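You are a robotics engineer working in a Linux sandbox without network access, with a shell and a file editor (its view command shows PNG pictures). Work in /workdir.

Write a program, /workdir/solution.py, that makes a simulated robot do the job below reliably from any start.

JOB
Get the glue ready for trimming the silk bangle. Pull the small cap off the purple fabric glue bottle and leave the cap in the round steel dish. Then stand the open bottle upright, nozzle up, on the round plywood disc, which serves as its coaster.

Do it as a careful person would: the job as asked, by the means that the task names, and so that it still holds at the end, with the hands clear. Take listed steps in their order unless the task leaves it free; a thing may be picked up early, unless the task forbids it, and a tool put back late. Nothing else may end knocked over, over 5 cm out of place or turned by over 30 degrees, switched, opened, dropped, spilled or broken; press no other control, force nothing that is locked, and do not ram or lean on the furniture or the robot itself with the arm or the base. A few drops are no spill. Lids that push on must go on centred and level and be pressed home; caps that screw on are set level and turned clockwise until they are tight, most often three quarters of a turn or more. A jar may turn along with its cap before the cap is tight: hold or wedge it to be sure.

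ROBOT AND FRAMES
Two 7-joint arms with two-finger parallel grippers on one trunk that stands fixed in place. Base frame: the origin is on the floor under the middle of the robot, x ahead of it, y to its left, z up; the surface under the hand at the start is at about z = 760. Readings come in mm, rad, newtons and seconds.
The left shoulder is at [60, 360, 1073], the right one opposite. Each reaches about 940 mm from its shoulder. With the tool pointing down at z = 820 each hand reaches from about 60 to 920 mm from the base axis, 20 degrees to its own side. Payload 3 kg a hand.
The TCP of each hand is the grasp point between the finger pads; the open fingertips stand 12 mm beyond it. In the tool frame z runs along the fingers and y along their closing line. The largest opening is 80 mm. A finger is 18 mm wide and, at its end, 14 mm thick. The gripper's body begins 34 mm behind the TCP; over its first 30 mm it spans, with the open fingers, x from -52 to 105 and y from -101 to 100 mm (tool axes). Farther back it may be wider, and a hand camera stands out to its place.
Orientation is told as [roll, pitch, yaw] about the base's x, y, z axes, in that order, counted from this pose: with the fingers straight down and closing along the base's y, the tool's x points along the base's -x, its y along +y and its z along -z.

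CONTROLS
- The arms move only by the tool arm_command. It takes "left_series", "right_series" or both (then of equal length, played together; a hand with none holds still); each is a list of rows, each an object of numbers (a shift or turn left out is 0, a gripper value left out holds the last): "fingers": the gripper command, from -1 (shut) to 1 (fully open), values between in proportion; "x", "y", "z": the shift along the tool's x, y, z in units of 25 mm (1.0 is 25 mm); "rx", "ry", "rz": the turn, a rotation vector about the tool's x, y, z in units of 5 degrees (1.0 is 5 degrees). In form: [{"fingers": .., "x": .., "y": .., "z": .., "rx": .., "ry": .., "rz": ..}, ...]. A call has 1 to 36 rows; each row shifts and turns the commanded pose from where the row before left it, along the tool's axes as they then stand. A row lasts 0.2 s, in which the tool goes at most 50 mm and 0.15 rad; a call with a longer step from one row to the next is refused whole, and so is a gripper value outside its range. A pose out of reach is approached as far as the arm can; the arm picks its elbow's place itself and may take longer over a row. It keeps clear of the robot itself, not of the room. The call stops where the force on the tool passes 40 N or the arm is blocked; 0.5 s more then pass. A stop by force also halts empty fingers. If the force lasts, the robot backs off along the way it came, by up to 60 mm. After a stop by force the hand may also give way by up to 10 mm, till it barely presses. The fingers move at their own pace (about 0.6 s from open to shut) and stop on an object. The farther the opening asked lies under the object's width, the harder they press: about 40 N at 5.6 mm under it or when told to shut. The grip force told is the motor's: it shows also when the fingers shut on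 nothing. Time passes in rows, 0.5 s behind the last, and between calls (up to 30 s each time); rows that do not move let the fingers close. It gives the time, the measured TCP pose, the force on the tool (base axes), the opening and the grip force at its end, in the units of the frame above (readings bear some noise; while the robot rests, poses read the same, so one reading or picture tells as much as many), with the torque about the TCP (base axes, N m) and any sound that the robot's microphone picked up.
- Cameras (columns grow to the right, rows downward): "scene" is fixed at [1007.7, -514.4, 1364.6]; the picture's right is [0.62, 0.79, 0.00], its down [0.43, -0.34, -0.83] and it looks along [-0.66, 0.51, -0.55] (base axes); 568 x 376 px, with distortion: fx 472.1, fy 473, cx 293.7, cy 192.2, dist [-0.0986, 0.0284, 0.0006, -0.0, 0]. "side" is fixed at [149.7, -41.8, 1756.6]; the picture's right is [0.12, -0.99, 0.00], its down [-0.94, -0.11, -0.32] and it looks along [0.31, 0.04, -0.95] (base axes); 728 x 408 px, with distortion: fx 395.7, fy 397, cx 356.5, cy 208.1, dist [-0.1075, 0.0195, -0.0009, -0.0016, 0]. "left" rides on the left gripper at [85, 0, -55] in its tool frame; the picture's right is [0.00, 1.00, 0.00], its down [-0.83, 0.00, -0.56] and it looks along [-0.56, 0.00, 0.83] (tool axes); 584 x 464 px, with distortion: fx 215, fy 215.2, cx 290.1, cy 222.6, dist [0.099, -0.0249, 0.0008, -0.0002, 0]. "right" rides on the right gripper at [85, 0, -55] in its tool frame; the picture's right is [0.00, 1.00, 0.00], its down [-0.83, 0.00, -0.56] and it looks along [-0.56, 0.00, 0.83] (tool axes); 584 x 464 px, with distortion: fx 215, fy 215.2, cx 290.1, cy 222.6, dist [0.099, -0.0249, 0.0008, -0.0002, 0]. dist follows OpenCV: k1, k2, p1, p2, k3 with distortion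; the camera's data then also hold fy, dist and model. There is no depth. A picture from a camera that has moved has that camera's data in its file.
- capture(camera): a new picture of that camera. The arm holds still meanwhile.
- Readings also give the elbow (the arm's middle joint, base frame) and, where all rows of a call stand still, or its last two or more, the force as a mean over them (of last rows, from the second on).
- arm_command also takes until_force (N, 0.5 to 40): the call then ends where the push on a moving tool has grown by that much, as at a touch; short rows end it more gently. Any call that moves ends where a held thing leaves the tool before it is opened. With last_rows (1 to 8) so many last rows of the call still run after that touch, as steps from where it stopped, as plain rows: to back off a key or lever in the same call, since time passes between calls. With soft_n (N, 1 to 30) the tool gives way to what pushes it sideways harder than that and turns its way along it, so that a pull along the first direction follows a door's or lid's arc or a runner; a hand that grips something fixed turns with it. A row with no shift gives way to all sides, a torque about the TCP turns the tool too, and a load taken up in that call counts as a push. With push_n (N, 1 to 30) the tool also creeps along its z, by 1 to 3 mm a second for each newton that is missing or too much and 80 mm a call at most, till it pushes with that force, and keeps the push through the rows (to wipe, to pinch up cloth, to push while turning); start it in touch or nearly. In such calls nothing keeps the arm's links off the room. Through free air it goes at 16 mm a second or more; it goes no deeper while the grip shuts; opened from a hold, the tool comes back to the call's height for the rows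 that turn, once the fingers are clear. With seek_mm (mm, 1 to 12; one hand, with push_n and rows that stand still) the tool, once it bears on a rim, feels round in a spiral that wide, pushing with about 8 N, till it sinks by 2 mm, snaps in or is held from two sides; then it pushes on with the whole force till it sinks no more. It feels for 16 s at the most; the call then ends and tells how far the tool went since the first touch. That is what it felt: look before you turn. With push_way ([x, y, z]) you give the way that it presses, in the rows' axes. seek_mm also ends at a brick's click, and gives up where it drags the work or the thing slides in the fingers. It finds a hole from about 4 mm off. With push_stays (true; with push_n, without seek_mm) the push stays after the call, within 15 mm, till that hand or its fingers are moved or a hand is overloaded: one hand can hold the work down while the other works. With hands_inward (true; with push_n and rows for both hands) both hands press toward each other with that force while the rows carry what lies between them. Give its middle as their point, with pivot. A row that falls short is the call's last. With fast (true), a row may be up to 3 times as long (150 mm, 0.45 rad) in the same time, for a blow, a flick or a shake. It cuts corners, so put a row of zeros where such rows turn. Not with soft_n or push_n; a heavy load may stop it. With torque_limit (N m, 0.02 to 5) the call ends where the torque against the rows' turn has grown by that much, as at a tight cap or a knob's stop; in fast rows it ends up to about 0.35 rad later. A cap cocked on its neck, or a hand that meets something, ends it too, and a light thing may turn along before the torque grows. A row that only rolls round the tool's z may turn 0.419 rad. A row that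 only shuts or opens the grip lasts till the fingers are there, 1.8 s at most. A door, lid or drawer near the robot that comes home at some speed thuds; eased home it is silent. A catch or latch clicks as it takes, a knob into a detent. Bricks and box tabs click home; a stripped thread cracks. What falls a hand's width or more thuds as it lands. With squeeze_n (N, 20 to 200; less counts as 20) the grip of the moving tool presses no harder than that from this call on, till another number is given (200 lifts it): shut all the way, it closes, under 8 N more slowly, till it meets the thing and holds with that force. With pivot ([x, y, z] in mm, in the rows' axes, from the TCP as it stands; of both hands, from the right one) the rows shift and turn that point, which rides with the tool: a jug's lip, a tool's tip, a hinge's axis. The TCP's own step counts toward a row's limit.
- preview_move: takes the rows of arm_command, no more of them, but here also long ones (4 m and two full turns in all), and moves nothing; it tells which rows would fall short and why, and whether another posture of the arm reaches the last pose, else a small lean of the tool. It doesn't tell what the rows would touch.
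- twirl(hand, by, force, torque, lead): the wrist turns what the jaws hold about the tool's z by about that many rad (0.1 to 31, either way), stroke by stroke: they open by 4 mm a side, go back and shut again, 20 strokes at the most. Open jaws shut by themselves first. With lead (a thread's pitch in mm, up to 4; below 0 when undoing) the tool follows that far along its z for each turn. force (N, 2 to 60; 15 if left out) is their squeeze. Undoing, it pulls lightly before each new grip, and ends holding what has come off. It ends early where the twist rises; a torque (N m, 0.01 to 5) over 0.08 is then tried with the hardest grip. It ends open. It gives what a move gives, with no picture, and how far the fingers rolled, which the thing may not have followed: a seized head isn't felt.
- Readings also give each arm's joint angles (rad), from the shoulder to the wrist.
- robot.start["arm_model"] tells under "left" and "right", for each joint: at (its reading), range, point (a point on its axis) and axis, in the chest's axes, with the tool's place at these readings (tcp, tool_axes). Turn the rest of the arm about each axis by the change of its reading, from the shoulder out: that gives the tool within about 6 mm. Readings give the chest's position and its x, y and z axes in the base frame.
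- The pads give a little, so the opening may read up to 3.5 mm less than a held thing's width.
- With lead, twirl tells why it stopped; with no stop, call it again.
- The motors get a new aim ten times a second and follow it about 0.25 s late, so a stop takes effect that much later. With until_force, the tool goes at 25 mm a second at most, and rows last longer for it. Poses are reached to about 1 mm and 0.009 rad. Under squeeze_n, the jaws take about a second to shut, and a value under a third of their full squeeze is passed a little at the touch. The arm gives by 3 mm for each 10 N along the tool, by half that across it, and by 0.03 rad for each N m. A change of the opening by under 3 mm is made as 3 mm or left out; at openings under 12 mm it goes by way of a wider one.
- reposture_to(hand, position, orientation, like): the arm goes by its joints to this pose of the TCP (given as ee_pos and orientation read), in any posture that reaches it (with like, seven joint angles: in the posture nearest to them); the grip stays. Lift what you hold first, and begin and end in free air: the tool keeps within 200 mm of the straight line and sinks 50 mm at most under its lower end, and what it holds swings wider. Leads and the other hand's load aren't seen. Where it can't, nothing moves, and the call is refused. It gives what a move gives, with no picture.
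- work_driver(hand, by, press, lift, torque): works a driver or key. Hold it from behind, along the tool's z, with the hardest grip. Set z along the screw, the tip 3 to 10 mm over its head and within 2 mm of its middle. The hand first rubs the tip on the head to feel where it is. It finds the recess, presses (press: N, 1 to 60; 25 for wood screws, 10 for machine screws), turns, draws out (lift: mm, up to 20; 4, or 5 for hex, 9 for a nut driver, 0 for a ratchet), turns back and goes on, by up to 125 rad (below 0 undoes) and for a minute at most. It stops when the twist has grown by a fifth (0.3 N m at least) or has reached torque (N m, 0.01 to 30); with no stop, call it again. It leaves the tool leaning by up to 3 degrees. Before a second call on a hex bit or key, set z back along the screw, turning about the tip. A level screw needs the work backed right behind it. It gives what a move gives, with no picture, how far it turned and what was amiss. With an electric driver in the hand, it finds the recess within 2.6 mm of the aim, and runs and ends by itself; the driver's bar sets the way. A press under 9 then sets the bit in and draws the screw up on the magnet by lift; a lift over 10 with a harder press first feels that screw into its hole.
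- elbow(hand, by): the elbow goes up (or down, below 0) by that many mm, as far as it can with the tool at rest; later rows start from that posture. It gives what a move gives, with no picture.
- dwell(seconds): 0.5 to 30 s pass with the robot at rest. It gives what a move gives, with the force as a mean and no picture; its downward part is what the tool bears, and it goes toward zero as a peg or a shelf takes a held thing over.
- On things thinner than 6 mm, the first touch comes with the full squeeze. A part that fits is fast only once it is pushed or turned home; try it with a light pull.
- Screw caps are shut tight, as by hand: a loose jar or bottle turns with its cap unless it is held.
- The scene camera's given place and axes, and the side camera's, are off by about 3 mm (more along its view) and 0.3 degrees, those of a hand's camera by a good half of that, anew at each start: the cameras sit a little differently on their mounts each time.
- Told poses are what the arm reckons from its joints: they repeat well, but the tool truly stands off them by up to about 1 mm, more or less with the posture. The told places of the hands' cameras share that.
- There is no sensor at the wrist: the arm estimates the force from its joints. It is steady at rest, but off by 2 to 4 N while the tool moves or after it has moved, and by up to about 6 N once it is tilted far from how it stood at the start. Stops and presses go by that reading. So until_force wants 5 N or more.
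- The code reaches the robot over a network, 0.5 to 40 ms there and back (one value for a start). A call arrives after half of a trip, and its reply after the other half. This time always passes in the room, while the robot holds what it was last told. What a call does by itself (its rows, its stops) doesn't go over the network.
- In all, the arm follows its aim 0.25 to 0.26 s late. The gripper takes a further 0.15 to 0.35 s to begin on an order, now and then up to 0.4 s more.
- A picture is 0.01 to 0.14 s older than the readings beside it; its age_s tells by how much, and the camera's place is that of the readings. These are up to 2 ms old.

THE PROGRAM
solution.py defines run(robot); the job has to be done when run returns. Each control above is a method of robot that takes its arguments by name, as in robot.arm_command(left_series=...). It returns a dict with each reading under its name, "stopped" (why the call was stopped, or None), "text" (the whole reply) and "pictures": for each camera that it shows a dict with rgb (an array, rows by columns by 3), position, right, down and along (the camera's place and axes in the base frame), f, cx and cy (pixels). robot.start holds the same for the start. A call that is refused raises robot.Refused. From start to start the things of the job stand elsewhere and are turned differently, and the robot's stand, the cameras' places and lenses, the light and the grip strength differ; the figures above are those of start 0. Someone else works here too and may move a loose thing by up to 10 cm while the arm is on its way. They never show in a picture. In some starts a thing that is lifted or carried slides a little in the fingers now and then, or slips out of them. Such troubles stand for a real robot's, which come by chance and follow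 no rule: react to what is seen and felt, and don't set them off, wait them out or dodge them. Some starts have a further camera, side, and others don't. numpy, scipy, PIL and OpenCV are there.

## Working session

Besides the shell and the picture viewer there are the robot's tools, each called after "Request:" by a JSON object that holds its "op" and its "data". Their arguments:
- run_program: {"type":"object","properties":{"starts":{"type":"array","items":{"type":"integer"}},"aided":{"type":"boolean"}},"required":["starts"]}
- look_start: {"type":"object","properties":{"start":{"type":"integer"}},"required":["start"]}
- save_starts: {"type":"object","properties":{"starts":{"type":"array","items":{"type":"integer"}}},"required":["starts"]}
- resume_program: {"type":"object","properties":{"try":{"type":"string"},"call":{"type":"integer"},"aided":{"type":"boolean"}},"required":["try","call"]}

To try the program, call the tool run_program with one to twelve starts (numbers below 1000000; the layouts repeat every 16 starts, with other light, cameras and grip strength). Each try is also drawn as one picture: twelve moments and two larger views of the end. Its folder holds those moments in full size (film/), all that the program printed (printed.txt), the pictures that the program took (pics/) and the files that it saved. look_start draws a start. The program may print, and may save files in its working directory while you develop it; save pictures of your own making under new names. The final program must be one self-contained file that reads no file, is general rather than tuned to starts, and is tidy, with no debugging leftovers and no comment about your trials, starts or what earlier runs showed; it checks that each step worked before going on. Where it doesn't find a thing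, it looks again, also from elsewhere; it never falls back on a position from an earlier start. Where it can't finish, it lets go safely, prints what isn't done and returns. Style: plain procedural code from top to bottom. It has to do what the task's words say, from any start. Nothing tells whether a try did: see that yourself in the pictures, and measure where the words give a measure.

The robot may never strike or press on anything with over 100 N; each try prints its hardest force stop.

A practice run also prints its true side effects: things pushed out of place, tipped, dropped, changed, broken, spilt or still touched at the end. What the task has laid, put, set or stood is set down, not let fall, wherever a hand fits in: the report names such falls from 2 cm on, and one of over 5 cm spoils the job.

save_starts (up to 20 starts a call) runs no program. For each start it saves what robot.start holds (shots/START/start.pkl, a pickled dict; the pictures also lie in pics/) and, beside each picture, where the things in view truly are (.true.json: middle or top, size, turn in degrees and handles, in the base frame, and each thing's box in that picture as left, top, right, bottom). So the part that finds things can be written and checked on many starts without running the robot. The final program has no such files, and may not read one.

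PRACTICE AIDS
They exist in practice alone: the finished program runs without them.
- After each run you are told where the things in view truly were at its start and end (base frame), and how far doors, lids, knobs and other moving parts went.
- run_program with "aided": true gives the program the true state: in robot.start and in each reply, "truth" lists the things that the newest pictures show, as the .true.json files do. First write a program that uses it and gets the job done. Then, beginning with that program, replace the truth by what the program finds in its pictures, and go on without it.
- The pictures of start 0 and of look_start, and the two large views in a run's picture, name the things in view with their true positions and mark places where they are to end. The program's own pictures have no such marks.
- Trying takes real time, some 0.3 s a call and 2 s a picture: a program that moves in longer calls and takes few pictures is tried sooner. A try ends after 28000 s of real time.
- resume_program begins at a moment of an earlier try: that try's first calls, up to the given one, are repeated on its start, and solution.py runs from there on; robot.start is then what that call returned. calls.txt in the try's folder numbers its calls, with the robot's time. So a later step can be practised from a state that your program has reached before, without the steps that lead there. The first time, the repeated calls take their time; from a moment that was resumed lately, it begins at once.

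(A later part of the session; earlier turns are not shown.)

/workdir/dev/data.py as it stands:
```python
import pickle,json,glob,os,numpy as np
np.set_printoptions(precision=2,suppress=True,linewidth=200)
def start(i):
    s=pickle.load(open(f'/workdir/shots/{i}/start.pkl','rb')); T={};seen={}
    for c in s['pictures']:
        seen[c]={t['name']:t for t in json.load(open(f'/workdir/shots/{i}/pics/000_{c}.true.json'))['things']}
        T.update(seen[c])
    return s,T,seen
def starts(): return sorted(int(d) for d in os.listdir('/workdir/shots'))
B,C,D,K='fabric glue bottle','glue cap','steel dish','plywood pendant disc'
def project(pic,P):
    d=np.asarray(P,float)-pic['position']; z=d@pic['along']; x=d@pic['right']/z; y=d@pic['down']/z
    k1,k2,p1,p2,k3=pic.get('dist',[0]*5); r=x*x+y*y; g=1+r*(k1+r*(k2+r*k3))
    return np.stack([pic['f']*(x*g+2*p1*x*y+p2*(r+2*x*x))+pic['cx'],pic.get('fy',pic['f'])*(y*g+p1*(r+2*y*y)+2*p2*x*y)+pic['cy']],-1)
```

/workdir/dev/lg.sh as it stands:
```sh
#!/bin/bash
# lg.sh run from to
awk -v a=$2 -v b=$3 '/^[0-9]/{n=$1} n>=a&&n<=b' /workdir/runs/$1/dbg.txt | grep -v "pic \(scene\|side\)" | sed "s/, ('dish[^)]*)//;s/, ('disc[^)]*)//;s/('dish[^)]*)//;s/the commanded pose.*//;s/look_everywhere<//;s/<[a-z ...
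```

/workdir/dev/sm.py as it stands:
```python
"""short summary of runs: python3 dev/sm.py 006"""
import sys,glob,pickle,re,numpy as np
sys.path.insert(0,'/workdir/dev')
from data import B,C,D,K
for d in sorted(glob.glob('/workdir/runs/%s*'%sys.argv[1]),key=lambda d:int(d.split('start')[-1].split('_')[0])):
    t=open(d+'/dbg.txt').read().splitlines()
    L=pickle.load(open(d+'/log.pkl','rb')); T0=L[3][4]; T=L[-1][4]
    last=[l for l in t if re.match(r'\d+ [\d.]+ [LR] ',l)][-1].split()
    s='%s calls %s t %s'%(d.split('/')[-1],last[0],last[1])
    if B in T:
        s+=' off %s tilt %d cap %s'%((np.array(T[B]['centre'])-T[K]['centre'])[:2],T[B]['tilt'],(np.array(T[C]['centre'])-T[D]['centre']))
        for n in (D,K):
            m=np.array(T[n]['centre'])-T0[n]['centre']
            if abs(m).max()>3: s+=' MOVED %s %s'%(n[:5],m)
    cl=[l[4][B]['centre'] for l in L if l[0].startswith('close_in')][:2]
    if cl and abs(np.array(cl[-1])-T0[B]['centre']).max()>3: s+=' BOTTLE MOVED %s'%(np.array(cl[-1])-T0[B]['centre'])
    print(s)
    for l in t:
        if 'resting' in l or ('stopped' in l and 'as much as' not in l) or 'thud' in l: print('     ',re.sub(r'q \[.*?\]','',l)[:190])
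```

Request:
{"op": "run_program", "data": {"starts": [18,26,28,31,25,20], "aided": true}}

```text
start 18: the program ran to its end; ended at 106 s after 79 calls; force stops 0; side effects: none; picture: runs/008_start18/film.png
truly, at the start (base frame, mm): fabric glue bottle middle [682.0, 53.0, 779.0], turned 94.0 degrees; steel dish middle [578.0, 167.0, 776.0], turned 35.0 degrees; plywood pendant disc middle [614.0, -58.0, 761.0], turned -117.0 degrees; tweezer leg middle [673.0, -150.0, 764.0], turned to -0.0 degrees (shut 0.0, open 5.0); tweezers middle [685.0, -144.0, 764.0], turned -2.0 degrees; pearl bead chain middle [679.0, 174.0, 761.0]; round stone middle [671.0, -230.0, 765.0], turned 35.0 degrees; round stone middle [677.0, -243.0, 765.0], turned -14.0 degrees; white stone strip middle [690.0, -230.0, 765.0], turned 59.0 degrees; oval stone middle [655.0, -293.0, 765.0], turned -83.0 degrees; round stone middle [682.0, -259.0, 765.0], turned 57.0 degrees; oval stone middle [670.0, -279.0, 765.0], turned -11.0 degrees; peacock silk bangle middle [751.0, 192.0, 766.0], turned -90.0 degrees; gold ball chain middle [723.0, 151.0, 761.0]; glue cap middle [619.0, 49.0, 779.0], turned 94.0 degrees; oval stone middle [706.0, -230.0, 765.0], turned -57.0 degrees
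truly, at the end (base frame, mm): fabric glue bottle middle [615.0, -62.0, 836.0], turned -15.0 degrees; steel dish middle [578.0, 167.0, 776.0], turned 35.0 degrees; plywood pendant disc middle [614.0, -58.0, 761.0], turned -117.0 degrees; glue cap middle [572.0, 166.0, 772.0], turned -87.0 degrees; tweezer leg middle [673.0, -150.0, 764.0], turned to -0.0 degrees (shut 0.0, open 5.0); tweezers middle [685.0, -144.0, 764.0], turned -2.0 degrees; round stone middle [671.0, -230.0, 765.0], turned 35.0 degrees; round stone middle [677.0, -243.0, 765.0], turned -14.0 degrees; oval stone middle [706.0, -230.0, 765.0], turned -57.0 degrees; round stone middle [682.0, -259.0, 765.0], turned 57.0 degrees; oval stone middle [704.0, -250.0, 765.0], turned 33.0 degrees; oval stone middle [670.0, -279.0, 765.0], turned -11.0 degrees; oval stone middle [655.0, -293.0, 765.0], turned -83.0 degrees; stone tray middle [685.0, -275.0, 767.0], turned -90.0 degrees; round stone middle [697.0, -278.0, 765.0], turned 70.0 degrees; round stone middle [717.0, -258.0, 765.0], turned -21.0 degrees
truly, parts that move: tweezer leg turns from 0 (shut) to 5 (open) degrees: -0 at the start, -0 to -0 on the way, -0 at the end
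The job is done.

start 26: the program ran to its end; ended at 330 s after 225 calls; force stops 0; side effects: none; picture: runs/008_start26/film.png
truly, at the start (base frame, mm): fabric glue bottle middle [632.0, 53.0, 779.0], turned 94.0 degrees; steel dish middle [482.0, 287.0, 776.0], turned -57.0 degrees; plywood pendant disc middle [351.0, -258.0, 761.0], turned -24.0 degrees; pearl bead chain middle [629.0, 174.0, 761.0]; peacock silk bangle middle [701.0, 192.0, 766.0], turned -90.0 degrees; gold ball chain middle [673.0, 151.0, 761.0]; glue cap middle [569.0, 49.0, 779.0], turned 94.0 degrees; oval stone middle [605.0, -293.0, 765.0], turned -83.0 degrees; oval stone middle [620.0, -279.0, 765.0], turned -11.0 degrees; round stone middle [632.0, -259.0, 765.0], turned 57.0 degrees; round stone middle [627.0, -243.0, 765.0], turned -14.0 degrees; oval stone middle [636.0, -287.0, 765.0], turned -80.0 degrees; round stone middle [621.0, -230.0, 765.0], turned 35.0 degrees; stone tray middle [635.0, -275.0, 767.0], turned -90.0 degrees; round stone middle [647.0, -278.0, 765.0], turned 70.0 degrees; oval stone middle [654.0, -250.0, 765.0], turned 33.0 degrees
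truly, at the end (base frame, mm): fabric glue bottle middle [351.0, -259.0, 836.0], turned -15.0 degrees; steel dish middle [482.0, 287.0, 776.0], turned -57.0 degrees; plywood pendant disc middle [351.0, -258.0, 761.0], turned -24.0 degrees; oval stone middle [605.0, -293.0, 765.0], turned -83.0 degrees; blue stone strip middle [622.0, -309.0, 765.0], turned -8.0 degrees; oval stone middle [620.0, -279.0, 765.0], turned -11.0 degrees; oval stone middle [636.0, -287.0, 765.0], turned -80.0 degrees; stone tray middle [635.0, -275.0, 767.0], turned -90.0 degrees; round stone middle [632.0, -259.0, 765.0], turned 57.0 degrees; round stone middle [627.0, -243.0, 765.0], turned -14.0 degrees; round stone middle [621.0, -230.0, 765.0], turned 35.0 degrees; round stone middle [647.0, -278.0, 765.0], turned 70.0 degrees; white stone strip middle [640.0, -230.0, 765.0], turned 59.0 degrees; tweezers middle [635.0, -144.0, 764.0], turned -2.0 degrees; tweezer leg middle [623.0, -150.0, 764.0], turned to -0.0 degrees (shut 0.0, open 5.0); oval stone middle [654.0, -250.0, 765.0], turned 33.0 degrees
truly, parts that move: tweezer leg turns from 0 (shut) to 5 (open) degrees: -0 at the start, -0 to -0 on the way, -0 at the end
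Trying again: HOOK
Trying again: the bottle slipped out of the right hand
Trying again: the bottle slipped out of the right hand
Trying again: the bottle slipped out of the right hand
Trying again: the bottle slipped out of the right hand
Trying again: the bottle slid in the fingers and is taken anew
The job is done.

start 28: the program ran to its end; ended at 191 s after 136 calls; force stops 0; side effects: none; picture: runs/008_start28/film.png
truly, at the start (base frame, mm): fabric glue bottle middle [682.0, 103.0, 779.0], turned 94.0 degrees; steel dish middle [415.0, 406.0, 776.0], turned 147.0 degrees; plywood pendant disc middle [394.0, 12.0, 761.0], turned 37.0 degrees; tweezer leg middle [673.0, -100.0, 764.0], turned to -0.0 degrees (shut 0.0, open 5.0); tweezers middle [685.0, -94.0, 764.0], turned -2.0 degrees; round stone middle [671.0, -180.0, 765.0], turned 35.0 degrees; white stone strip middle [690.0, -180.0, 765.0], turned 59.0 degrees; round stone middle [677.0, -193.0, 765.0], turned -14.0 degrees; oval stone middle [706.0, -180.0, 765.0], turned -57.0 degrees; round stone middle [683.0, -209.0, 765.0], turned 57.0 degrees; red stone strip middle [722.0, -178.0, 765.0], turned -81.0 degrees; oval stone middle [704.0, -200.0, 765.0], turned 33.0 degrees; oval stone middle [670.0, -229.0, 765.0], turned -11.0 degrees; stone tray middle [685.0, -225.0, 767.0], turned -90.0 degrees; oval stone middle [656.0, -243.0, 765.0], turned -83.0 degrees; round stone middle [717.0, -208.0, 765.0], turned -21.0 degrees
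truly, at the end (base frame, mm): fabric glue bottle middle [394.0, 13.0, 836.0], turned -15.0 degrees; steel dish middle [415.0, 406.0, 776.0], turned 147.0 degrees; plywood pendant disc middle [394.0, 12.0, 761.0], turned 37.0 degrees; glue cap middle [416.0, 406.0, 772.0], turned -92.0 degrees; tweezer leg middle [673.0, -100.0, 764.0], turned to -0.0 degrees (shut 0.0, open 5.0); tweezers middle [685.0, -94.0, 764.0], turned -2.0 degrees; pearl bead chain middle [679.0, 224.0, 761.0]; stone tray middle [685.0, -225.0, 767.0], turned -90.0 degrees; gold ball chain middle [723.0, 201.0, 761.0]; plastic bangle middle [736.0, 46.0, 766.0], turned -90.0 degrees
truly, parts that move: tweezer leg turns from 0 (shut) to 5 (open) degrees: -0 at the start, -0 to -0 on the way, -0 at the end; kitchen scale tare button slides from 0 (shut) to 2 (open) mm: -0 at the start, -0 to -0 on the way, -0 at the end
Trying again: HOOK
Trying again: the bottle didn't come down in the middle of the disc
The job is done.

start 31: the program ran to its end; ended at 553 s after 512 calls; force stops 0; side effects: none; picture: runs/008_start31/film.png
truly, at the start (base frame, mm): fabric glue bottle middle [632.0, 53.0, 779.0], turned 94.0 degrees; steel dish middle [463.0, 374.0, 776.0], turned 159.0 degrees; plywood pendant disc middle [445.0, 40.0, 761.0], turned -1.0 degrees; pearl bead chain middle [629.0, 174.0, 761.0]; tweezers middle [635.0, -144.0, 764.0], turned -2.0 degrees; tweezer leg middle [623.0, -150.0, 764.0], turned to -0.0 degrees (shut 0.0, open 5.0); gold ball chain middle [673.0, 151.0, 761.0]; peacock silk bangle middle [701.0, 192.0, 766.0], turned -90.0 degrees; glue cap middle [569.0, 49.0, 779.0], turned 94.0 degrees; round stone middle [621.0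, -230.0, 765.0], turned 35.0 degrees; white stone strip middle [640.0, -230.0, 765.0], turned 59.0 degrees; round stone middle [627.0, -243.0, 765.0], turned -14.0 degrees; oval stone middle [656.0, -230.0, 765.0], turned -57.0 degrees; round stone middle [632.0, -259.0, 765.0], turned 57.0 degrees; red stone strip middle [672.0, -228.0, 765.0], turned -81.0 degrees; oval stone middle [654.0, -250.0, 765.0], turned 33.0 degrees
truly, at the end (base frame, mm): fabric glue bottle middle [471.0, -280.0, 833.0], turned -15.0 degrees; steel dish middle [463.0, 374.0, 776.0], turned 159.0 degrees; plywood pendant disc middle [445.0, 40.0, 761.0], turned -1.0 degrees; glue cap middle [471.0, -280.0, 897.0], turned 6.0 degrees; silk strand middle [586.0, 501.0, 761.0]; oval stone middle [605.0, -293.0, 765.0], turned -83.0 degrees; blue stone strip middle [622.0, -309.0, 765.0], turned -8.0 degrees; oval stone middle [620.0, -279.0, 765.0], turned -11.0 degrees; oval stone middle [636.0, -287.0, 765.0], turned -80.0 degrees; stone tray middle [635.0, -275.0, 767.0], turned -90.0 degrees; round stone middle [647.0, -278.0, 765.0], turned 70.0 degrees; round stone middle [632.0, -259.0, 765.0], turned 57.0 degrees; silk strand middle [650.0, 479.0, 761.0]; round stone middle [627.0, -243.0, 765.0], turned -14.0 degrees; round stone middle [621.0, -230.0, 765.0], turned 35.0 degrees; oval stone middle [654.0, -250.0, 765.0], turned 33.0 degrees
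truly, parts that move: tweezer leg turns from 0 (shut) to 5 (open) degrees: -0 at the start, -0 to -0 on the way, -0 at the end; glue gun trigger turns from 0 (shut) to 22 (open) degrees: -0 at the start, -0 to -0 on the way, -0 at the end; glue gun switch slides from 0 (shut) to 8 (open) mm: 0 at the start, 0 to 0 on the way, 0 at the end
Trying again: HOOK
Trying again: the bottle slipped out of the right hand
Trying again: the cap is no longer where it was seen
Trying again: the left hand fell short of its aim
Trying again: the left hand fell short of its aim
Trying again: the left hand fell short of its aim
Trying again: the left hand fell short of its aim
Trying again: the left hand fell short of its aim
Trying again: the left hand fell short of its aim
Trying again: the left hand fell short of its aim
Trying again: the left hand fell short of its aim
Trying again: the left hand fell short of its aim
Trying again: the left hand fell short of its aim
Trying again: the left hand fell short of its aim
Trying again: the left hand fell short of its aim
Trying again: the left hand fell short of its aim
Trying again: the left hand fell short of its aim
Trying again: the left hand fell short of its aim
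Trying again: the left hand fell short of its aim
Trying again: the left hand fell short of its aim
Trying again: the left hand fell short of its aim
Trying again: the left hand fell short of its aim
Trying again: the left hand fell short of its aim
Trying again: the left hand fell short of its aim
Trying again: the left hand fell short of its aim
Trying again: the left hand fell short of its aim
Trying again: the left hand fell short of its aim
Trying again: the left hand fell short of its aim
Trying again: the left hand fell short of its aim
Not done: leave the cap in the steel dish; stand the bottle on the plywood disc

start 25: the program ran to its end; ended at 122 s after 92 calls; force stops 0; side effects: none; picture: runs/008_start25/film.png
truly, at the start (base frame, mm): fabric glue bottle middle [682.0, 3.0, 779.0], turned 94.0 degrees; steel dish middle [488.0, 305.0, 776.0], turned -21.0 degrees; plywood pendant disc middle [492.0, -122.0, 761.0], turned 134.0 degrees; round stone middle [671.0, -280.0, 765.0], turned 35.0 degrees; round stone middle [677.0, -293.0, 765.0], turned -14.0 degrees; oval stone middle [655.0, -343.0, 765.0], turned -83.0 degrees; oval stone middle [670.0, -329.0, 765.0], turned -11.0 degrees; round stone middle [682.0, -309.0, 765.0], turned 57.0 degrees; tweezer leg middle [673.0, -200.0, 764.0], turned to -0.0 degrees (shut 0.0, open 5.0); tweezers middle [685.0, -194.0, 764.0], turned -2.0 degrees; pearl bead chain middle [679.0, 124.0, 761.0]; stone tray middle [685.0, -325.0, 767.0], turned -90.0 degrees; oval stone middle [686.0, -337.0, 765.0], turned -80.0 degrees; oval stone middle [706.0, -280.0, 765.0], turned -57.0 degrees; oval stone middle [704.0, -300.0, 765.0], turned 33.0 degrees; round stone middle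 [697.0, -328.0, 765.0], turned 70.0 degrees
truly, at the end (base frame, mm): fabric glue bottle middle [491.0, -123.0, 836.0], turned -16.0 degrees; steel dish middle [488.0, 305.0, 776.0], turned -21.0 degrees; plywood pendant disc middle [492.0, -122.0, 761.0], turned 134.0 degrees; tweezer leg middle [673.0, -200.0, 764.0], turned to -0.0 degrees (shut 0.0, open 5.0); tweezers middle [685.0, -194.0, 764.0], turned -2.0 degrees; stone tray middle [685.0, -325.0, 767.0], turned -90.0 degrees; pearl bead chain middle [679.0, 124.0, 761.0]; glue cap middle [485.0, 304.0, 772.0], turned -90.0 degrees; gold ball chain middle [723.0, 101.0, 761.0]; plastic bangle middle [735.0, -54.0, 766.0], turned -90.0 degrees; peacock silk bangle middle [751.0, 142.0, 766.0], turned -90.0 degrees; cotton swab middle [790.0, -425.0, 762.0], turned -10.0 degrees; silk thread spool middle [803.0, -20.0, 774.0], turned 166.0 degrees; cotton swab middle [790.0, -445.0, 762.0], turned 4.0 degrees
truly, parts that move: tweezer leg turns from 0 (shut) to 5 (open) degrees: -0 at the start, -0 to -0 on the way, -0 at the end
Trying again: HOOK
The job is done.

start 20: the program ran to its end; ended at 129 s after 89 calls; force stops 0; side effects: none; picture: runs/008_start20/film.png
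truly, at the start (base frame, mm): fabric glue bottle middle [732.0, 3.0, 779.0], turned 94.0 degrees; steel dish middle [460.0, 261.0, 776.0], turned 83.0 degrees; plywood pendant disc middle [553.0, -135.0, 761.0], turned -33.0 degrees; round stone middle [721.0, -280.0, 765.0], turned 35.0 degrees; oval stone middle [705.0, -343.0, 765.0], turned -83.0 degrees; tweezer leg middle [723.0, -200.0, 764.0], turned to -0.0 degrees (shut 0.0, open 5.0); round stone middle [727.0, -293.0, 765.0], turned -14.0 degrees; tweezers middle [735.0, -194.0, 764.0], turned -2.0 degrees; oval stone middle [720.0, -329.0, 765.0], turned -11.0 degrees; round stone middle [732.0, -309.0, 765.0], turned 57.0 degrees; stone tray middle [735.0, -325.0, 767.0], turned -90.0 degrees; blue stone strip middle [722.0, -359.0, 765.0], turned -8.0 degrees; oval stone middle [736.0, -337.0, 765.0], turned -80.0 degrees; oval stone middle [756.0, -280.0, 765.0], turned -57.0 degrees; oval stone middle [754.0, -300.0, 765.0], turned 33.0 degrees; round stone middle [747.0, -328.0, 765.0], turned 70.0 degrees
truly, at the end (base frame, mm): fabric glue bottle middle [551.0, -134.0, 836.0], turned -15.0 degrees; steel dish middle [460.0, 261.0, 776.0], turned 83.0 degrees; plywood pendant disc middle [553.0, -135.0, 761.0], turned -33.0 degrees; oval stone middle [705.0, -343.0, 765.0], turned -83.0 degrees; round stone middle [727.0, -293.0, 765.0], turned -14.0 degrees; tweezer leg middle [723.0, -200.0, 764.0], turned to -0.0 degrees (shut 0.0, open 5.0); tweezers middle [735.0, -194.0, 764.0], turned -2.0 degrees; oval stone middle [720.0, -329.0, 765.0], turned -11.0 degrees; round stone middle [732.0, -309.0, 765.0], turned 57.0 degrees; stone tray middle [735.0, -325.0, 767.0], turned -90.0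 degrees; oval stone middle [736.0, -337.0, 765.0], turned -80.0 degrees; oval stone middle [756.0, -280.0, 765.0], turned -57.0 degrees; oval stone middle [754.0, -300.0, 765.0], turned 33.0 degrees; round stone middle [747.0, -328.0, 765.0], turned 70.0 degrees; round stone middle [767.0, -308.0, 765.0], turned -21.0 degrees; glue cap middle [456.0, 256.0, 772.0], turned -89.0 degrees
truly, parts that move: tweezer leg turns from 0 (shut) to 5 (open) degrees: -0 at the start, -0 to -0 on the way, -0 at the end
Trying again: HOOK
The job is done.
```

```bash
cd /workdir; python3 dev/sm.py 008 | cut -c1-150; dev/lg.sh 008_start31 60 100 | grep -v "open_to\|pic right\|dwell"| sed 's/ F \[[^]]*\]//;s/q \[[^]]*\]//' | cut -c1-130
```

```text
008_start18 calls 79 t 105.9 off [ 1. -4.] tilt 0 cap [-6. -1. -4.]
          resting off [-2.5  4.7  0.5] [0.9 1.3]
          resting off [-0.6 -1.2  0.6] [1.2 1.5]
008_start20 calls 86 t 128.9 off [-2.  1.] tilt 0 cap [-4. -5. -4.]
          resting off [-1.7  1.2  0.2] [0.4 0.4]
008_start25 calls 91 t 121.6 off [-1. -1.] tilt 0 cap [-3. -1. -4.]
          resting off [-2.4  2.1  0.7] [-0.3  2.2]
008_start26 calls 221 t 330.4 off [ 0. -1.] tilt 0 cap [-4. -1. -4.]
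      60 106.0 R hold_bottle<pull_cap_off [493, -13, 822] [0, -12, -30] F [0, 0, 0] w 79.9 17.7   stopped in row 6 (right hand): the held thing left t
      81 138.9 R carry<hold_bottle [511, -20, 890] [-1, 78, -91] F [-1, 3, -1] w 79.9 27.9   stopped in row 24 (right hand): the held thing left the t
      100 164.2 R carry<carry_over [508, -21, 889] [0, 78, -90] F [0, 2, -3] w 79.9 21.8   stopped in row 5 (right hand): the held thing left the tool
      119 189.1 R carry<carry_over [508, -20, 890] [1, 78, -89] F [0, 3, -1] w 79.9 21.8   stopped in row 5 (right hand): the held thing left the tool
          resting off [ 0.7 -0.9  1.4] [-0.8  4. ]
008_start28 calls 132 t 190.8 off [0. 1.] tilt 0 cap [ 1.  0. -4.]
          resting off [-2.2  4.5  0.9] [-0.6  2.8]
          resting off [0.7 0.8 1. ] [-1.   2.8]
008_start31 calls 511 t 552.5 off [ 106. -491.] tilt 0 cap [  89. -825.  169.]
      43 60.1 R carry<carry_over [551, -186, 891] [1, 78, -89] F [4, -1, 2] w 80.1 0.0   stopped in row 5 (right hand): the held thing left the tool; 
60 84.5 R grip_bottle [550, -152, 849] [1, 78, -89] w 80.1 60.0   
61 88.6 R grip_bottle [550, -108, 840] [1, 78, -89] w 80.1 60.0   
62 90.1 R shut [550, -108, 840] [1, 78, -89] w 80.1 38.1   
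    hold h=78.5 slant=12.2 err [-0.7  0.2  1. ] tilt 0.0/0
65   pic left search [('ttle', [551, -108, 833], 0), (' cap', [551, -108, 897], 0)]
66 92.5 R carry [550, -108, 888] [-1, 78, -91] w 80.1 38.1   
67 95.2 R carry [551, -370, 890] [1, 77, -89] w 80.1 38.1   
68 98.8 L travel [549, -120, 1009] [0, 0, 4] w 80.1 38.1   
69 100.9 L travel [551, -119, 840] [0, 0, 4] w 80.1 38.1   
70   pic left pick_up_cap [('ttle', [551, -371, 883], 0), (' cap', [551, -370, 947], 0)]
72 104.9 L back_off [551, -120, 921] [0, 0, 4] w 80.1 38.1   
75   pic left search [('ttle', [551, -371, 883], 0), (' cap', [551, -370, 947], 0)]
76 107.0 R carry [552, -450, 888] [-1, 78, -91] w 80.1 38.1   
77 108.5 L rise [552, -120, 1010] [0, 0, 4] w 80.1 38.1   
78 110.5 L travel [473, -316, 1009] [0, 0, 2] w 80.1 38.1   
80 reposture_to
83   pic left search [('ttle', [552, -451, 882], 0), (' cap', [552, -451, 945], 0)]
84 119.1 L travel [552, -67, 1010] [0, 0, 0] w 80.1 38.1   
87   pic left search [('ttle', [551, -451, 882], 0), (' cap', [552, -451, 945], 0)]
88 121.5 L travel [552, 133, 1010] [0, 0, 0] w 80.1 38.1   
91   pic left search [('ttle', [551, -451, 881], 0), (' cap', [552, -451, 945], 0)]
92 123.8 L travel [682, -68, 1010] [0, 0, 0] w 80.1 38.1   
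95   pic left search [('ttle', [552, -451, 882], 0), (' cap', [552, -451, 946], 0)]
96 126.4 L travel [551, -219, 1010] [0, 0, 0] w 80.1 38.1   
99   pic left search [('ttle', [552, -451, 882], 0), (' cap', [552, -451, 946], 0)]
100 130.4 L travel [681, 233, 1010] [0, 0, 0] w 80.1 38.1   
```

```bash
cd /workdir; grep -A22 -m1 "pic left bring" runs/008_start28/dbg.txt | sed "s/ F \[[^]]*\]//;s/q \[[^]]*\]//;s/, ('dish[^)]*)//;s/, (' cap[^)]*)//;s/<[a-z_]*//" | cut -c1-130; grep -B3 -A1 "hold h" runs/008_start26/dbg.txt | grep "hold h\|pic right" | tail -14 | sed "s/, ('dish.*//;s/<[a-z_]*//"
```

```text
100   pic left bring_bottle_over_disc [('ttle', [389, 13, 885], 0), ('disc', [394, 12, 761], 0)]
101   pic right bring_bottle_over_disc [('ttle', [389, 13, 885], 0), ('disc', [394, 12, 761], 0)]
    hold h=79.2 slant=12.8 err [ 1.3 -0.8 -4.4] tilt 0.6/0
102 157.8 R carry [389, 21, 857] [-1, 77, -91] w 80.0 38.1   
103   pic left bring_bottle_over_disc [('ttle', [390, 21, 855], 1), ('disc', [394, 12, 761], 0)]
104   pic right bring_bottle_over_disc [('ttle', [390, 21, 855], 1), ('disc', [394, 12, 761], 0)]
    hold h=78.9 slant=10.9 err [ 0.8  0.7 -4.1] tilt 2.2/1
105 159.2 R carry [390, 19, 853] [1, 79, -89] w 80.0 38.1   
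106 162.3 R carry [390, 19, 838] [0, 79, -90] w 80.0 38.1   stopped in row 12 (right hand): the force on the tool changed by as mu
107   pic left centre_bottle_on_disc [('ttle', [390, 19, 836], 1), ('disc', [394, 12, 761], 0)]
108 dwell
109 165.5 L back_off [333, 133, 959] [0, -30, -65] w 80.0 38.1   
110 167.2 R carry [389, 19, 888] [0, 79, -90] w 80.0 38.1   
111 168.6 L bring_bottle_over_disc [341, 124, 925] [0, -30, -65] w 80.0 38.1   
112   pic left bring_bottle_over_disc [('ttle', [390, 19, 886], 1), ('disc', [394, 12, 761], 0)]
113   pic right bring_bottle_over_disc [('ttle', [390, 19, 886], 1), ('disc', [394, 12, 761], 0)]
    hold h=79.0 slant=12.7 err [ 0.7 -0.7 -3.7] tilt 2.0/1
114 170.7 R carry [389, 22, 858] [0, 77, -90] w 80.0 38.1   
115   pic left bring_bottle_over_disc [('ttle', [390, 21, 853], 0), ('disc', [394, 12, 761], 0)]
116   pic right bring_bottle_over_disc [('ttle', [390, 21, 853], 0), ('disc', [394, 12, 761], 0)]
    hold h=82.2 slant=13.2 err [-0.1  2.2 -4.6] tilt 1.3/0
117 172.1 R carry [391, 19, 855] [0, 77, -89] w 80.0 38.1   
118 175.0 R carry [391, 19, 842] [0, 77, -90] w 80.0 38.1   
    hold h=79.6 slant=12.2 err [-0.2 -1.3  1. ] tilt 0.0/1
139   pic right pull_cap_off [('ttle', [507, -19, 882], 1)
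    hold h=83.4 slant=12.5 err [-1.9  1.5 -3.3] tilt 0.8/1
143   pic right grip_cap [('ttle', [512, -22, 848], 1)
    hold h=83.5 slant=11.6 err [-2.   1.4 -3.1] tilt 1.1/1
148   pic right grip_cap [('ttle', [512, -22, 849], 1)
    hold h=83.1 slant=11.7 err [-1.9  0.5 -3.2] tilt 0.8/1
174   pic right bring_bottle_over_disc [('ttle', [352, -255, 870], 0)
    hold h=98.7 slant=14.1 err [-2.   2.1 -3.4] tilt 2.6/0
    hold h=79.0 slant=12.1 err [-1.8 -1.4  1. ] tilt 0.0/0
208   pic right bring_bottle_over_disc [('ttle', [353, -254, 879], 1)
    hold h=86.0 slant=13.7 err [-2.6  2.  -3.1] tilt 1.8/1
211   pic right bring_bottle_over_disc [('ttle', [350, -256, 854], 3)
    hold h=86.3 slant=13.6 err [-1.7  2.1 -3.1] tilt 0.4/3
```

```bash
cd /workdir; ls; ls dev; wc -l dev/p*.py; cat dev/p1_head.py dev/p2_see.py
```

```text
dev
pics
runs
shots
solution.py
start0
build.sh
data.py
dbg.py
ed.py
hook.py
kin.py
lg.sh
lib0.py
lib1.py
mont.py
ov.py
p1_head.py
p2_see.py
p3_move.py
p4_job.py
per0.py
pp.py
pre.py
scen.py
sm.py
t3.py
t4.py
t5.py
t6.py
t7.py
t8.py
tags.py
   57 dev/p1_head.py
  318 dev/p2_see.py
  173 dev/p3_move.py
  464 dev/p4_job.py
   45 dev/per0.py
   15 dev/pp.py
    9 dev/pre.py
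 1081 total
"""Uncap the fabric glue, leave the cap in the steel dish and stand the bottle on the plywood disc.

The right hand picks the bottle up and holds it upright. The left hand pulls the cap off, sets it
into the dish and then watches while the right hand stands the bottle on the disc.
Lengths are in mm, in the base frame unless a comment says otherwise.
"""
import cv2
import numpy as np
from scipy.optimize import minimize
from scipy.spatial.transform import Rotation

UP = np.array([0.0, 0.0, 1.0])
TABLE = 760.0
WORK_AREA = (260.0, 850.0, -520.0, 520.0)  # x from, x to, y from, y to

# The bottle and its cap, as stacks of cones: (from, radius, to, radius, colour) along the axis.
PURPLE, WHITE = 1, 2
BOTTLE_RADIUS, CAP_MIDDLE = 19.0, 136.0
BODY = [(0, 19, 1.5, 19, WHITE), (1.5, 19, 98, 19, PURPLE), (98, 19, 103.5, 17, WHITE),
        (103.5, 17, 107, 11.5, WHITE), (107, 12, 120, 12, WHITE), (120, 12, 121, 8, WHITE)]
CAPPED_BOTTLE = np.array(BODY + [(121, 7, 151, 4.3, PURPLE)])
OPEN_BOTTLE = np.array(BODY + [(121, 5.5, 147, 1.6, WHITE)])
LOOSE_CAP = np.array([(-15, 7, 15, 4.3, PURPLE)])
CAP_RADIUS, CAP_HALF_LENGTH = 6.0, 15.0

# The round things: radius and height of the upper edge; inside it, the range of log(blue / red)
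# and the most that log(brightness) varies.
DISH = {"name": "steel dish", "radius": 47.5, "top": TABLE + 31, "tint": (-0.5, 0.4), "contrast": 3.0}
DISC = {"name": "plywood disc", "radius": 30.0, "top": TABLE + 3, "tint": (-0.9, -0.08), "contrast": 0.5}
DISH_FLOOR = TABLE + 7

# A hand's attitude is (yaw, pitch) in degrees, as its orientation reads, with no roll.
TOOL_DOWN = np.diag([-1.0, 1.0, -1.0])
LEAST_YAW = {"left": -200.0, "right": -110.0}  # yaws count on from here, as the wrist can turn
SIDEWAYS_YAW = -90.0      # the right hand with the upright bottle points to the left
CAP_ATTITUDE = (90.0, 65.0)
WATCH_ATTITUDE = (-65.0, -30.0)
TRAVEL_HEIGHT = 1010.0    # a hand up here clears the standing bottle
CARRY_HEIGHT = TABLE + 50  # the bottle's bottom up here clears the dish
GRIP_HEIGHT = 79.0        # from the bottle's bottom to the pads
GRIP_SLANT = 12.0         # leaning toward the nozzle keeps the wrist off the table when upright
SQUEEZE = 40.0
LOADS = {"left": "cap", "right": "bottle"}
WIDTHS = {"cap": (6.0, 17.0), "bottle": (32.0, 43.0)}  # what the fingers' opening reads on them
RIGHT_SHOULDER, WRIST_REACH = (60.0, -360.0), 785.0

readings = {}  # the robot's latest readings
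known = {}     # what has been seen and done so far


class Trouble(Exception):
    """A step didn't go as planned; the job goes on from what the robot sees next."""


class NotFound(Exception):
    """A thing wasn't seen from anywhere."""


# ---------------------------------------------------------------- geometry

def unit(vector):
    return vector / np.linalg.norm(vector)


def turn(axis, degrees):
    return Rotation.from_euler(axis, degrees, degrees=True).as_matrix()


def heading(degrees):
    return turn("z", degrees)[:, 0]


def bearing(vector):
    return np.degrees(np.arctan2(vector[1], vector[0]))


def angle(first, second):
    return np.degrees(np.arccos(np.clip(unit(first) @ unit(second), -1, 1)))


def at_height(point, z):
    return np.array([point[0], point[1], z])


def apart(first, second):
    """Distance between two points as seen from above."""
    return np.hypot(first[0] - second[0], first[1] - second[1])


def in_work_area(point):
    return WORK_AREA[0] < point[0] < WORK_AREA[1] and WORK_AREA[2] < point[1] < WORK_AREA[3]


# ---------------------------------------------------------------- pictures

def ramp(values, low, high):
    return np.clip((values - low) / (high - low), 0, 1)


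def make_view(picture):
    """A picture with its camera's data and with maps of the colours that matter."""
    rgb = cv2.GaussianBlur(picture["rgb"].astype(np.float32), (0, 0), 0.7) + 8
    red = np.log(rgb[..., 0] / rgb[..., 1])
    blue = np.log(rgb[..., 2] / rgb[..., 1])
    purple = ramp(np.minimum(np.minimum(red + 0.12, blue - 0.05), blue - red + 0.25), 0.05, 0.2)
    table = np.clip(np.percentile(red, 15), -0.4, -0.2)  # the table is the greenest large thing
    green = ramp(red / table, 0.2, 0.6)
    # What each pixel says for a purple or a white part lying on it. Grey says nothing, as it may
    # be shade or a finger in front; taking off the local mean lets the edges decide.
    evidence = {}
    for colour, votes in ((PURPLE, purple - green), (WHITE, -purple - green)):
        votes = votes - 0.85 * cv2.GaussianBlur(votes, (0, 0), 6)
        evidence[colour] = cv2.resize(votes, None, fx=2, fy=2)
    view = {key: np.asarray(picture[key], float) for key in ("position", "right", "down", "along")}
    view["lens"] = np.array([[picture["f"], 0, picture["cx"]],
                             [0, picture.get("fy", picture["f"]), picture["cy"]], [0, 0, 1]])
    view["dist"] = np.asarray(picture.get("dist", np.zeros(5)), float)
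    view.update(red=red, tint=blue - red, light=np.log(rgb[..., 1]), purple=purple, green=green,
                evidence=evidence)
    return view


def project(view, points):
    offset = points - view["position"]
    depth = np.maximum(offset @ view["along"], 1.0)
    x = np.clip(offset @ view["right"] / depth, -1.5, 1.5)
    y = np.clip(offset @ view["down"] / depth, -1.5, 1.5)
    k1, k2, p1, p2, k3 = view["dist"]
    r2 = x * x + y * y
    gain = 1 + r2 * (k1 + r2 * (k2 + r2 * k3))
    bent = np.stack([x * gain + 2 * p1 * x * y + p2 * (r2 + 2 * x * x),
                     y * gain + 2 * p2 * x * y + p1 * (r2 + 2 * y * y)], axis=-1)
    return bent * np.diag(view["lens"])[:2] + view["lens"][:2, 2]


def unproject(view, pixel, z):
    """The point at height z that a pixel shows, or None if its ray doesn't go down to it."""
    x, y = cv2.undistortPoints(np.array([[pixel]], float), view["lens"], view["dist"])[0, 0]
    ray = view["along"] + x * view["right"] + y * view["down"]
    if ray[2] > -0.1 or view["position"][2] < z:
        return None
    return view["position"] + ray * (z - view["position"][2]) / ray[2]


def sample(view, name, points):
    """A colour map's values at a two-dimensional array of points; 0 outside the picture."""
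    return cv2.remap(view[name], project(view, points).astype(np.float32), None, cv2.INTER_LINEAR)


def pixel_size(view, point):
    return np.linalg.norm(point - view["position"]) / view["lens"][0, 0]


# ---------------------------------------------------------------- finding the dish and the disc

def fit_rim(view, thing, centre):
    """Fit a round thing's edge against the green table: its centre and the share of edge seen."""
    angles = np.linspace(0, 2 * np.pi, 60, endpoint=False)
    spokes = np.stack([np.cos(angles), np.sin(angles), 0 * angles], axis=1)
    terms = np.column_stack([spokes[:, :2], np.ones(len(angles))])  # shift in x, in y, swelling
    pixel = max(1.0, pixel_size(view, centre))
    tolerance = 1.0 + 0.5 * pixel
    for reach in (11.0, 8.0):
        radii = thing["radius"] + np.arange(-reach, reach + 0.1, 0.5)
        red = sample(view, "red", centre + spokes[:, None] * radii[:, None])
        red = cv2.GaussianBlur(red, (0, 0), pixel, sigmaY=0.5)
        fall = red[:, :-4] - red[:, 4:]
        edge = radii[2:-2][fall.argmax(axis=1)] - thing["radius"]
        clear = fall.max(axis=1) > 0.05 / pixel
        solved = np.zeros(3)
        for width in np.geomspace(reach, tolerance, 8):
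            weighted = terms.T * clear / (1 + ((edge - terms @ solved) / width) ** 4)
            solved = np.linalg.solve(weighted @ terms + np.diag([0.1, 0.1, 2]), weighted @ edge)
        centre = centre + [solved[0], solved[1], 0]
    if not -2.5 < solved[2] < 2.5 + 1.5 * pixel:  # blur makes bright things look a little larger
        return centre, 0.0
    return centre, np.mean(clear & (abs(edge - terms @ solved) < tolerance))


def round_sightings(view, thing):
    """Places where one view shows a round thing of the right size and look, with their merit."""
    step = 3.0
    x, y = np.meshgrid(np.arange(WORK_AREA[0] - 60, WORK_AREA[1] + 60, step),
                       np.arange(WORK_AREA[2] - 60, WORK_AREA[3] + 60, step))
    grid = np.stack([x, y, np.full_like(x, thing["top"])], axis=-1)
    green, tint, light = (sample(view, name, grid) for name in ("green", "tint", "light"))
    inner = (1 - green) * ((light > 0) & (tint > thing["tint"][0]) & (tint < thing["tint"][1]))
    offsets = np.arange(-20, 21) * step
    beyond = np.hypot(*np.meshgrid(offsets, offsets)) - thing["radius"]
    inside, around = beyond < -2, (beyond > 4) & (beyond < 11)
    score = (cv2.filter2D(inner, -1, inside / inside.sum())
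             * cv2.filter2D(green, -1, around / around.sum()))
    sightings = []
    for _ in range(5):
        peak = np.unravel_index(score.argmax(), score.shape)
        if score[peak] < 0.3:
            break
        centre, share = fit_rim(view, thing, grid[peak])
        distance = np.hypot(x - centre[0], y - centre[1])
        dark, bright = np.percentile(light[distance < thing["radius"] - 6], [15, 85])
        if share > 0.55 and bright - dark < thing["contrast"] and in_work_area(centre):
            sightings.append((share * score[peak], centre))
        score[distance < thing["radius"]] = 0
    return sightings


def find_round(views, thing):
    """Centre of the dish's or the disc's top, by the views' joint vote; None if none shows it."""
    sightings = [(merit, centre, pixel_size(view, centre))
                 for view in views for merit, centre in round_sightings(view, thing)]
    best_vote, best = 0.45, None
    for _, centre, _ in sightings:
        group = [other for other in sightings if apart(other[1], centre) < 15]
        vote = sum(merit for merit, _, _ in group)
        if vote > best_vote:
            best_vote = vote
            best = np.average([other for _, other, _ in group], axis=0,
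                              weights=[merit / pixel ** 2 for merit, _, pixel in group])
    return best


def round_near(view, thing, centre):
    """The thing's centre if it is still near the given one, though part of it may be hidden."""
    fits = [fit_rim(view, thing, centre + [x, y, 0]) for x, y in ((4, 0), (0, 4), (-4, 0), (0, -4))]
    found, share = max(fits, key=lambda fit: fit[1])
    return found if share > 0.5 and apart(found, centre) < 10 else None


# ---------------------------------------------------------------- finding the bottle and the cap

def draw(view, shape, base, axis):
    """A shape's colours as the view would show them, at double size, with their window in it."""
    across = unit(np.cross(axis, view["position"] - base) + 1e-6)
    angles = np.linspace(0, 2 * np.pi, 20, endpoint=False)
    ring = np.outer(np.cos(angles), across) + np.outer(np.sin(angles), np.cross(axis, across))
    points = base + shape[:, [0, 2], None, None] * axis + shape[:, [1, 3], None, None] * ring
    pixels = 2 * project(view, points).reshape(len(shape), -1, 2) + 0.5
    size = view["evidence"][PURPLE].shape[::-1]
    low = np.clip(pixels.min(axis=(0, 1)).astype(int) - 1, 0, np.subtract(size, 1))
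    high = np.clip(pixels.max(axis=(0, 1)).astype(int) + 2, low + 1, size)
    canvas = np.zeros((high - low)[::-1], np.uint8)
    eye = (view["position"] - base) @ axis
    for part in np.argsort(-np.maximum(shape[:, 0] - eye, eye - shape[:, 2])):
        hull = cv2.convexHull(np.round((pixels[part] - low) * 16).astype(np.int32))
        cv2.fillConvexPoly(canvas, hull, int(shape[part, 4]), shift=4)
    return canvas, (slice(low[1], high[1]), slice(low[0], high[0]))


def support(views, shape, base, axis):
    """How much the views' colours speak for a shape in this pose."""
    total = 0.0
    for view in views:
        canvas, window = draw(view, shape, base, axis)
        for colour in (PURPLE, WHITE):
            total += view["evidence"][colour][window][canvas == colour].sum()
    return total


def purple_share(view, shape, base, axis):
    """The share of a shape's purple parts that is purple in the view, less the share that is green."""
    canvas, window = draw(view, shape, base, axis)
    rows, columns = np.nonzero(canvas == PURPLE)
    if len(rows) < 80:
        return 0.0
    pixels = (rows + window[0].start) // 2, (columns + window[1].start) // 2
    return np.mean(view["purple"][pixels] - view["green"][pixels])


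def fit_shape(views, shape, pose_of, steps, stiffness=0.0):
    """Vary pose_of's parameters about zero till the shape fits best: (support, base, axis)."""
    def cost(x):
        return np.sum(stiffness * x * x) - support(views, shape, *pose_of(x * steps))

    x = np.zeros(len(steps))
    for size in (1.0, -0.5):
        simplex = x + size * np.vstack([np.zeros(len(x)), np.eye(len(x))])
        x = minimize(cost, x, method="Nelder-Mead", options={
            "initial_simplex": simplex, "xatol": 0.02, "fatol": 5, "maxfev": 80 * len(x)}).x
    return (-cost(x), *pose_of(x * steps))


def fit_lying(views, shape, middle, offset):
    """Fit a shape lying level, whose point at offset along its axis is near middle."""
    def pose_at(yaw, x=0.0, y=0.0):
        return middle + [x, y, 0] - offset * heading(yaw), heading(yaw)

    first = max(range(0, 360, 15), key=lambda yaw: support(views, shape, *pose_at(yaw)))
    fits = [fit_shape(views, shape, lambda p, yaw=yaw: pose_at(yaw + p[2], p[0], p[1]), [5, 5, 8])
            for yaw in (first, first + 180)]
    return max(fits, key=lambda fit: fit[0])


def fit_standing(views, shape, base):
    """Fit a shape standing upright near base."""
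    return fit_shape(views, shape, lambda p: (base + [p[0], p[1], 0], UP), [6, 6])


def purple_spots(views, z, least, most):
    """Places at height z of the purple patches whose area in mm^2 is within the limits."""
    spots = []
    for view in views:
        mask = cv2.morphologyEx((view["purple"] > 0.5).astype(np.uint8), cv2.MORPH_CLOSE,
                                np.ones((3, 3), np.uint8))
        count, _, stats, centroids = cv2.connectedComponentsWithStats(mask)
        for label in range(1, count):
            point = unproject(view, centroids[label], z)
            if point is None or not in_work_area(point) or stats[label, cv2.CC_STAT_AREA] < 12:
                continue
            scale = (point - view["position"]) @ view["along"] / view["lens"][0, 0]
            area = stats[label, cv2.CC_STAT_AREA] * scale ** 2
            if least < area < most and all(apart(point, other) > 8 for other in spots):
                spots.append(point)
    return spots


def best_fit(views, shape, fits, least_share):
    """The best of the fits that some view clearly shows: (base, axis), or None."""
    for _, base, axis in sorted(fits, key=lambda fit: -fit[0]):
        if max(purple_share(view, shape, base, axis) for view in views) > least_share:
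            return base, axis
    return None


def find_bottle(views, shape):
    """The bottle, lying or standing on the table: (middle of its bottom, way to its nozzle)."""
    label_middle = 46.0
    fits = [fit_lying(views, shape, spot, label_middle)
            for spot in purple_spots(views, TABLE + BOTTLE_RADIUS, 600, 9000)]
    fits += [fit_standing(views, shape, at_height(spot, TABLE + 1))
             for spot in purple_spots(views, TABLE + label_middle, 400, 9000)]
    return best_fit(views, shape, fits, 0.55)


def find_cap(views, floor, possible):
    """The loose cap, lying or standing at a possible place: (its middle, way to its tip)."""
    fits = [fit_lying(views, LOOSE_CAP, spot, 0.0)
            for spot in purple_spots(views, floor + CAP_RADIUS, 100, 650) if possible(spot)]
    fits += [fit_standing(views, LOOSE_CAP, spot)
             for spot in purple_spots(views, floor + CAP_HALF_LENGTH, 80, 650) if possible(spot)]
    return best_fit(views, LOOSE_CAP, fits, 0.6)


def fit_held(views, shape, base, axis, tcp, tool):
    """Fit the bottle between the pads of a hand, beginning at the pose that it last had there."""
    reach = (tcp - base) @ axis
    gripped, closing = base + reach * axis, tool[:, 1]
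    across = unit(np.cross(axis, closing))

    def pose_of(p):
        way = unit(axis + np.radians(p[2]) * across + np.radians(p[4]) * closing)
        return gripped + p[0] * axis + p[1] * across + p[3] * closing - reach * way, way

    # The pads let it slide and swing between them, but not toward either of them.
    return fit_shape(views, shape, pose_of, np.array([5, 4, 5, 2, 1.5]),
                     stiffness=np.array([8, 8, 8, 30, 150]))[1:]


def fit_resting(view, shape, base, axis):
    """Fit a nearly upright bottle whose bottom's edge rests at the height of base."""
    def pose_of(p):
        way = unit(axis + [np.radians(p[2]), np.radians(p[3]), 0])
        return base + [p[0], p[1], BOTTLE_RADIUS * np.hypot(way[0], way[1])], way

    return fit_shape([view], shape, pose_of, np.array([4, 4, 2, 3]), stiffness=np.array([0, 0, 20, 20]))[1:]


def measure_room(views):
    """A grid over the table in front of the robot, and each point's distance from anything on it."""
    step = 5.0
    x, y = np.meshgrid(np.arange(*WORK_AREA[:2], step), np.arange(*WORK_AREA[2:], step))
    grid = np.stack([x, y, np.full_like(x, TABLE)], axis=-1)
    green = np.max([cv2.blur(sample(view, "green", grid), (3, 3)) for view in views], axis=0)
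    bare = np.pad((green > 0.4).astype(np.uint8), 1)
    return x, y, step * cv2.distanceTransform(bare, cv2.DIST_L2, 5)[1:-1, 1:-1]
```

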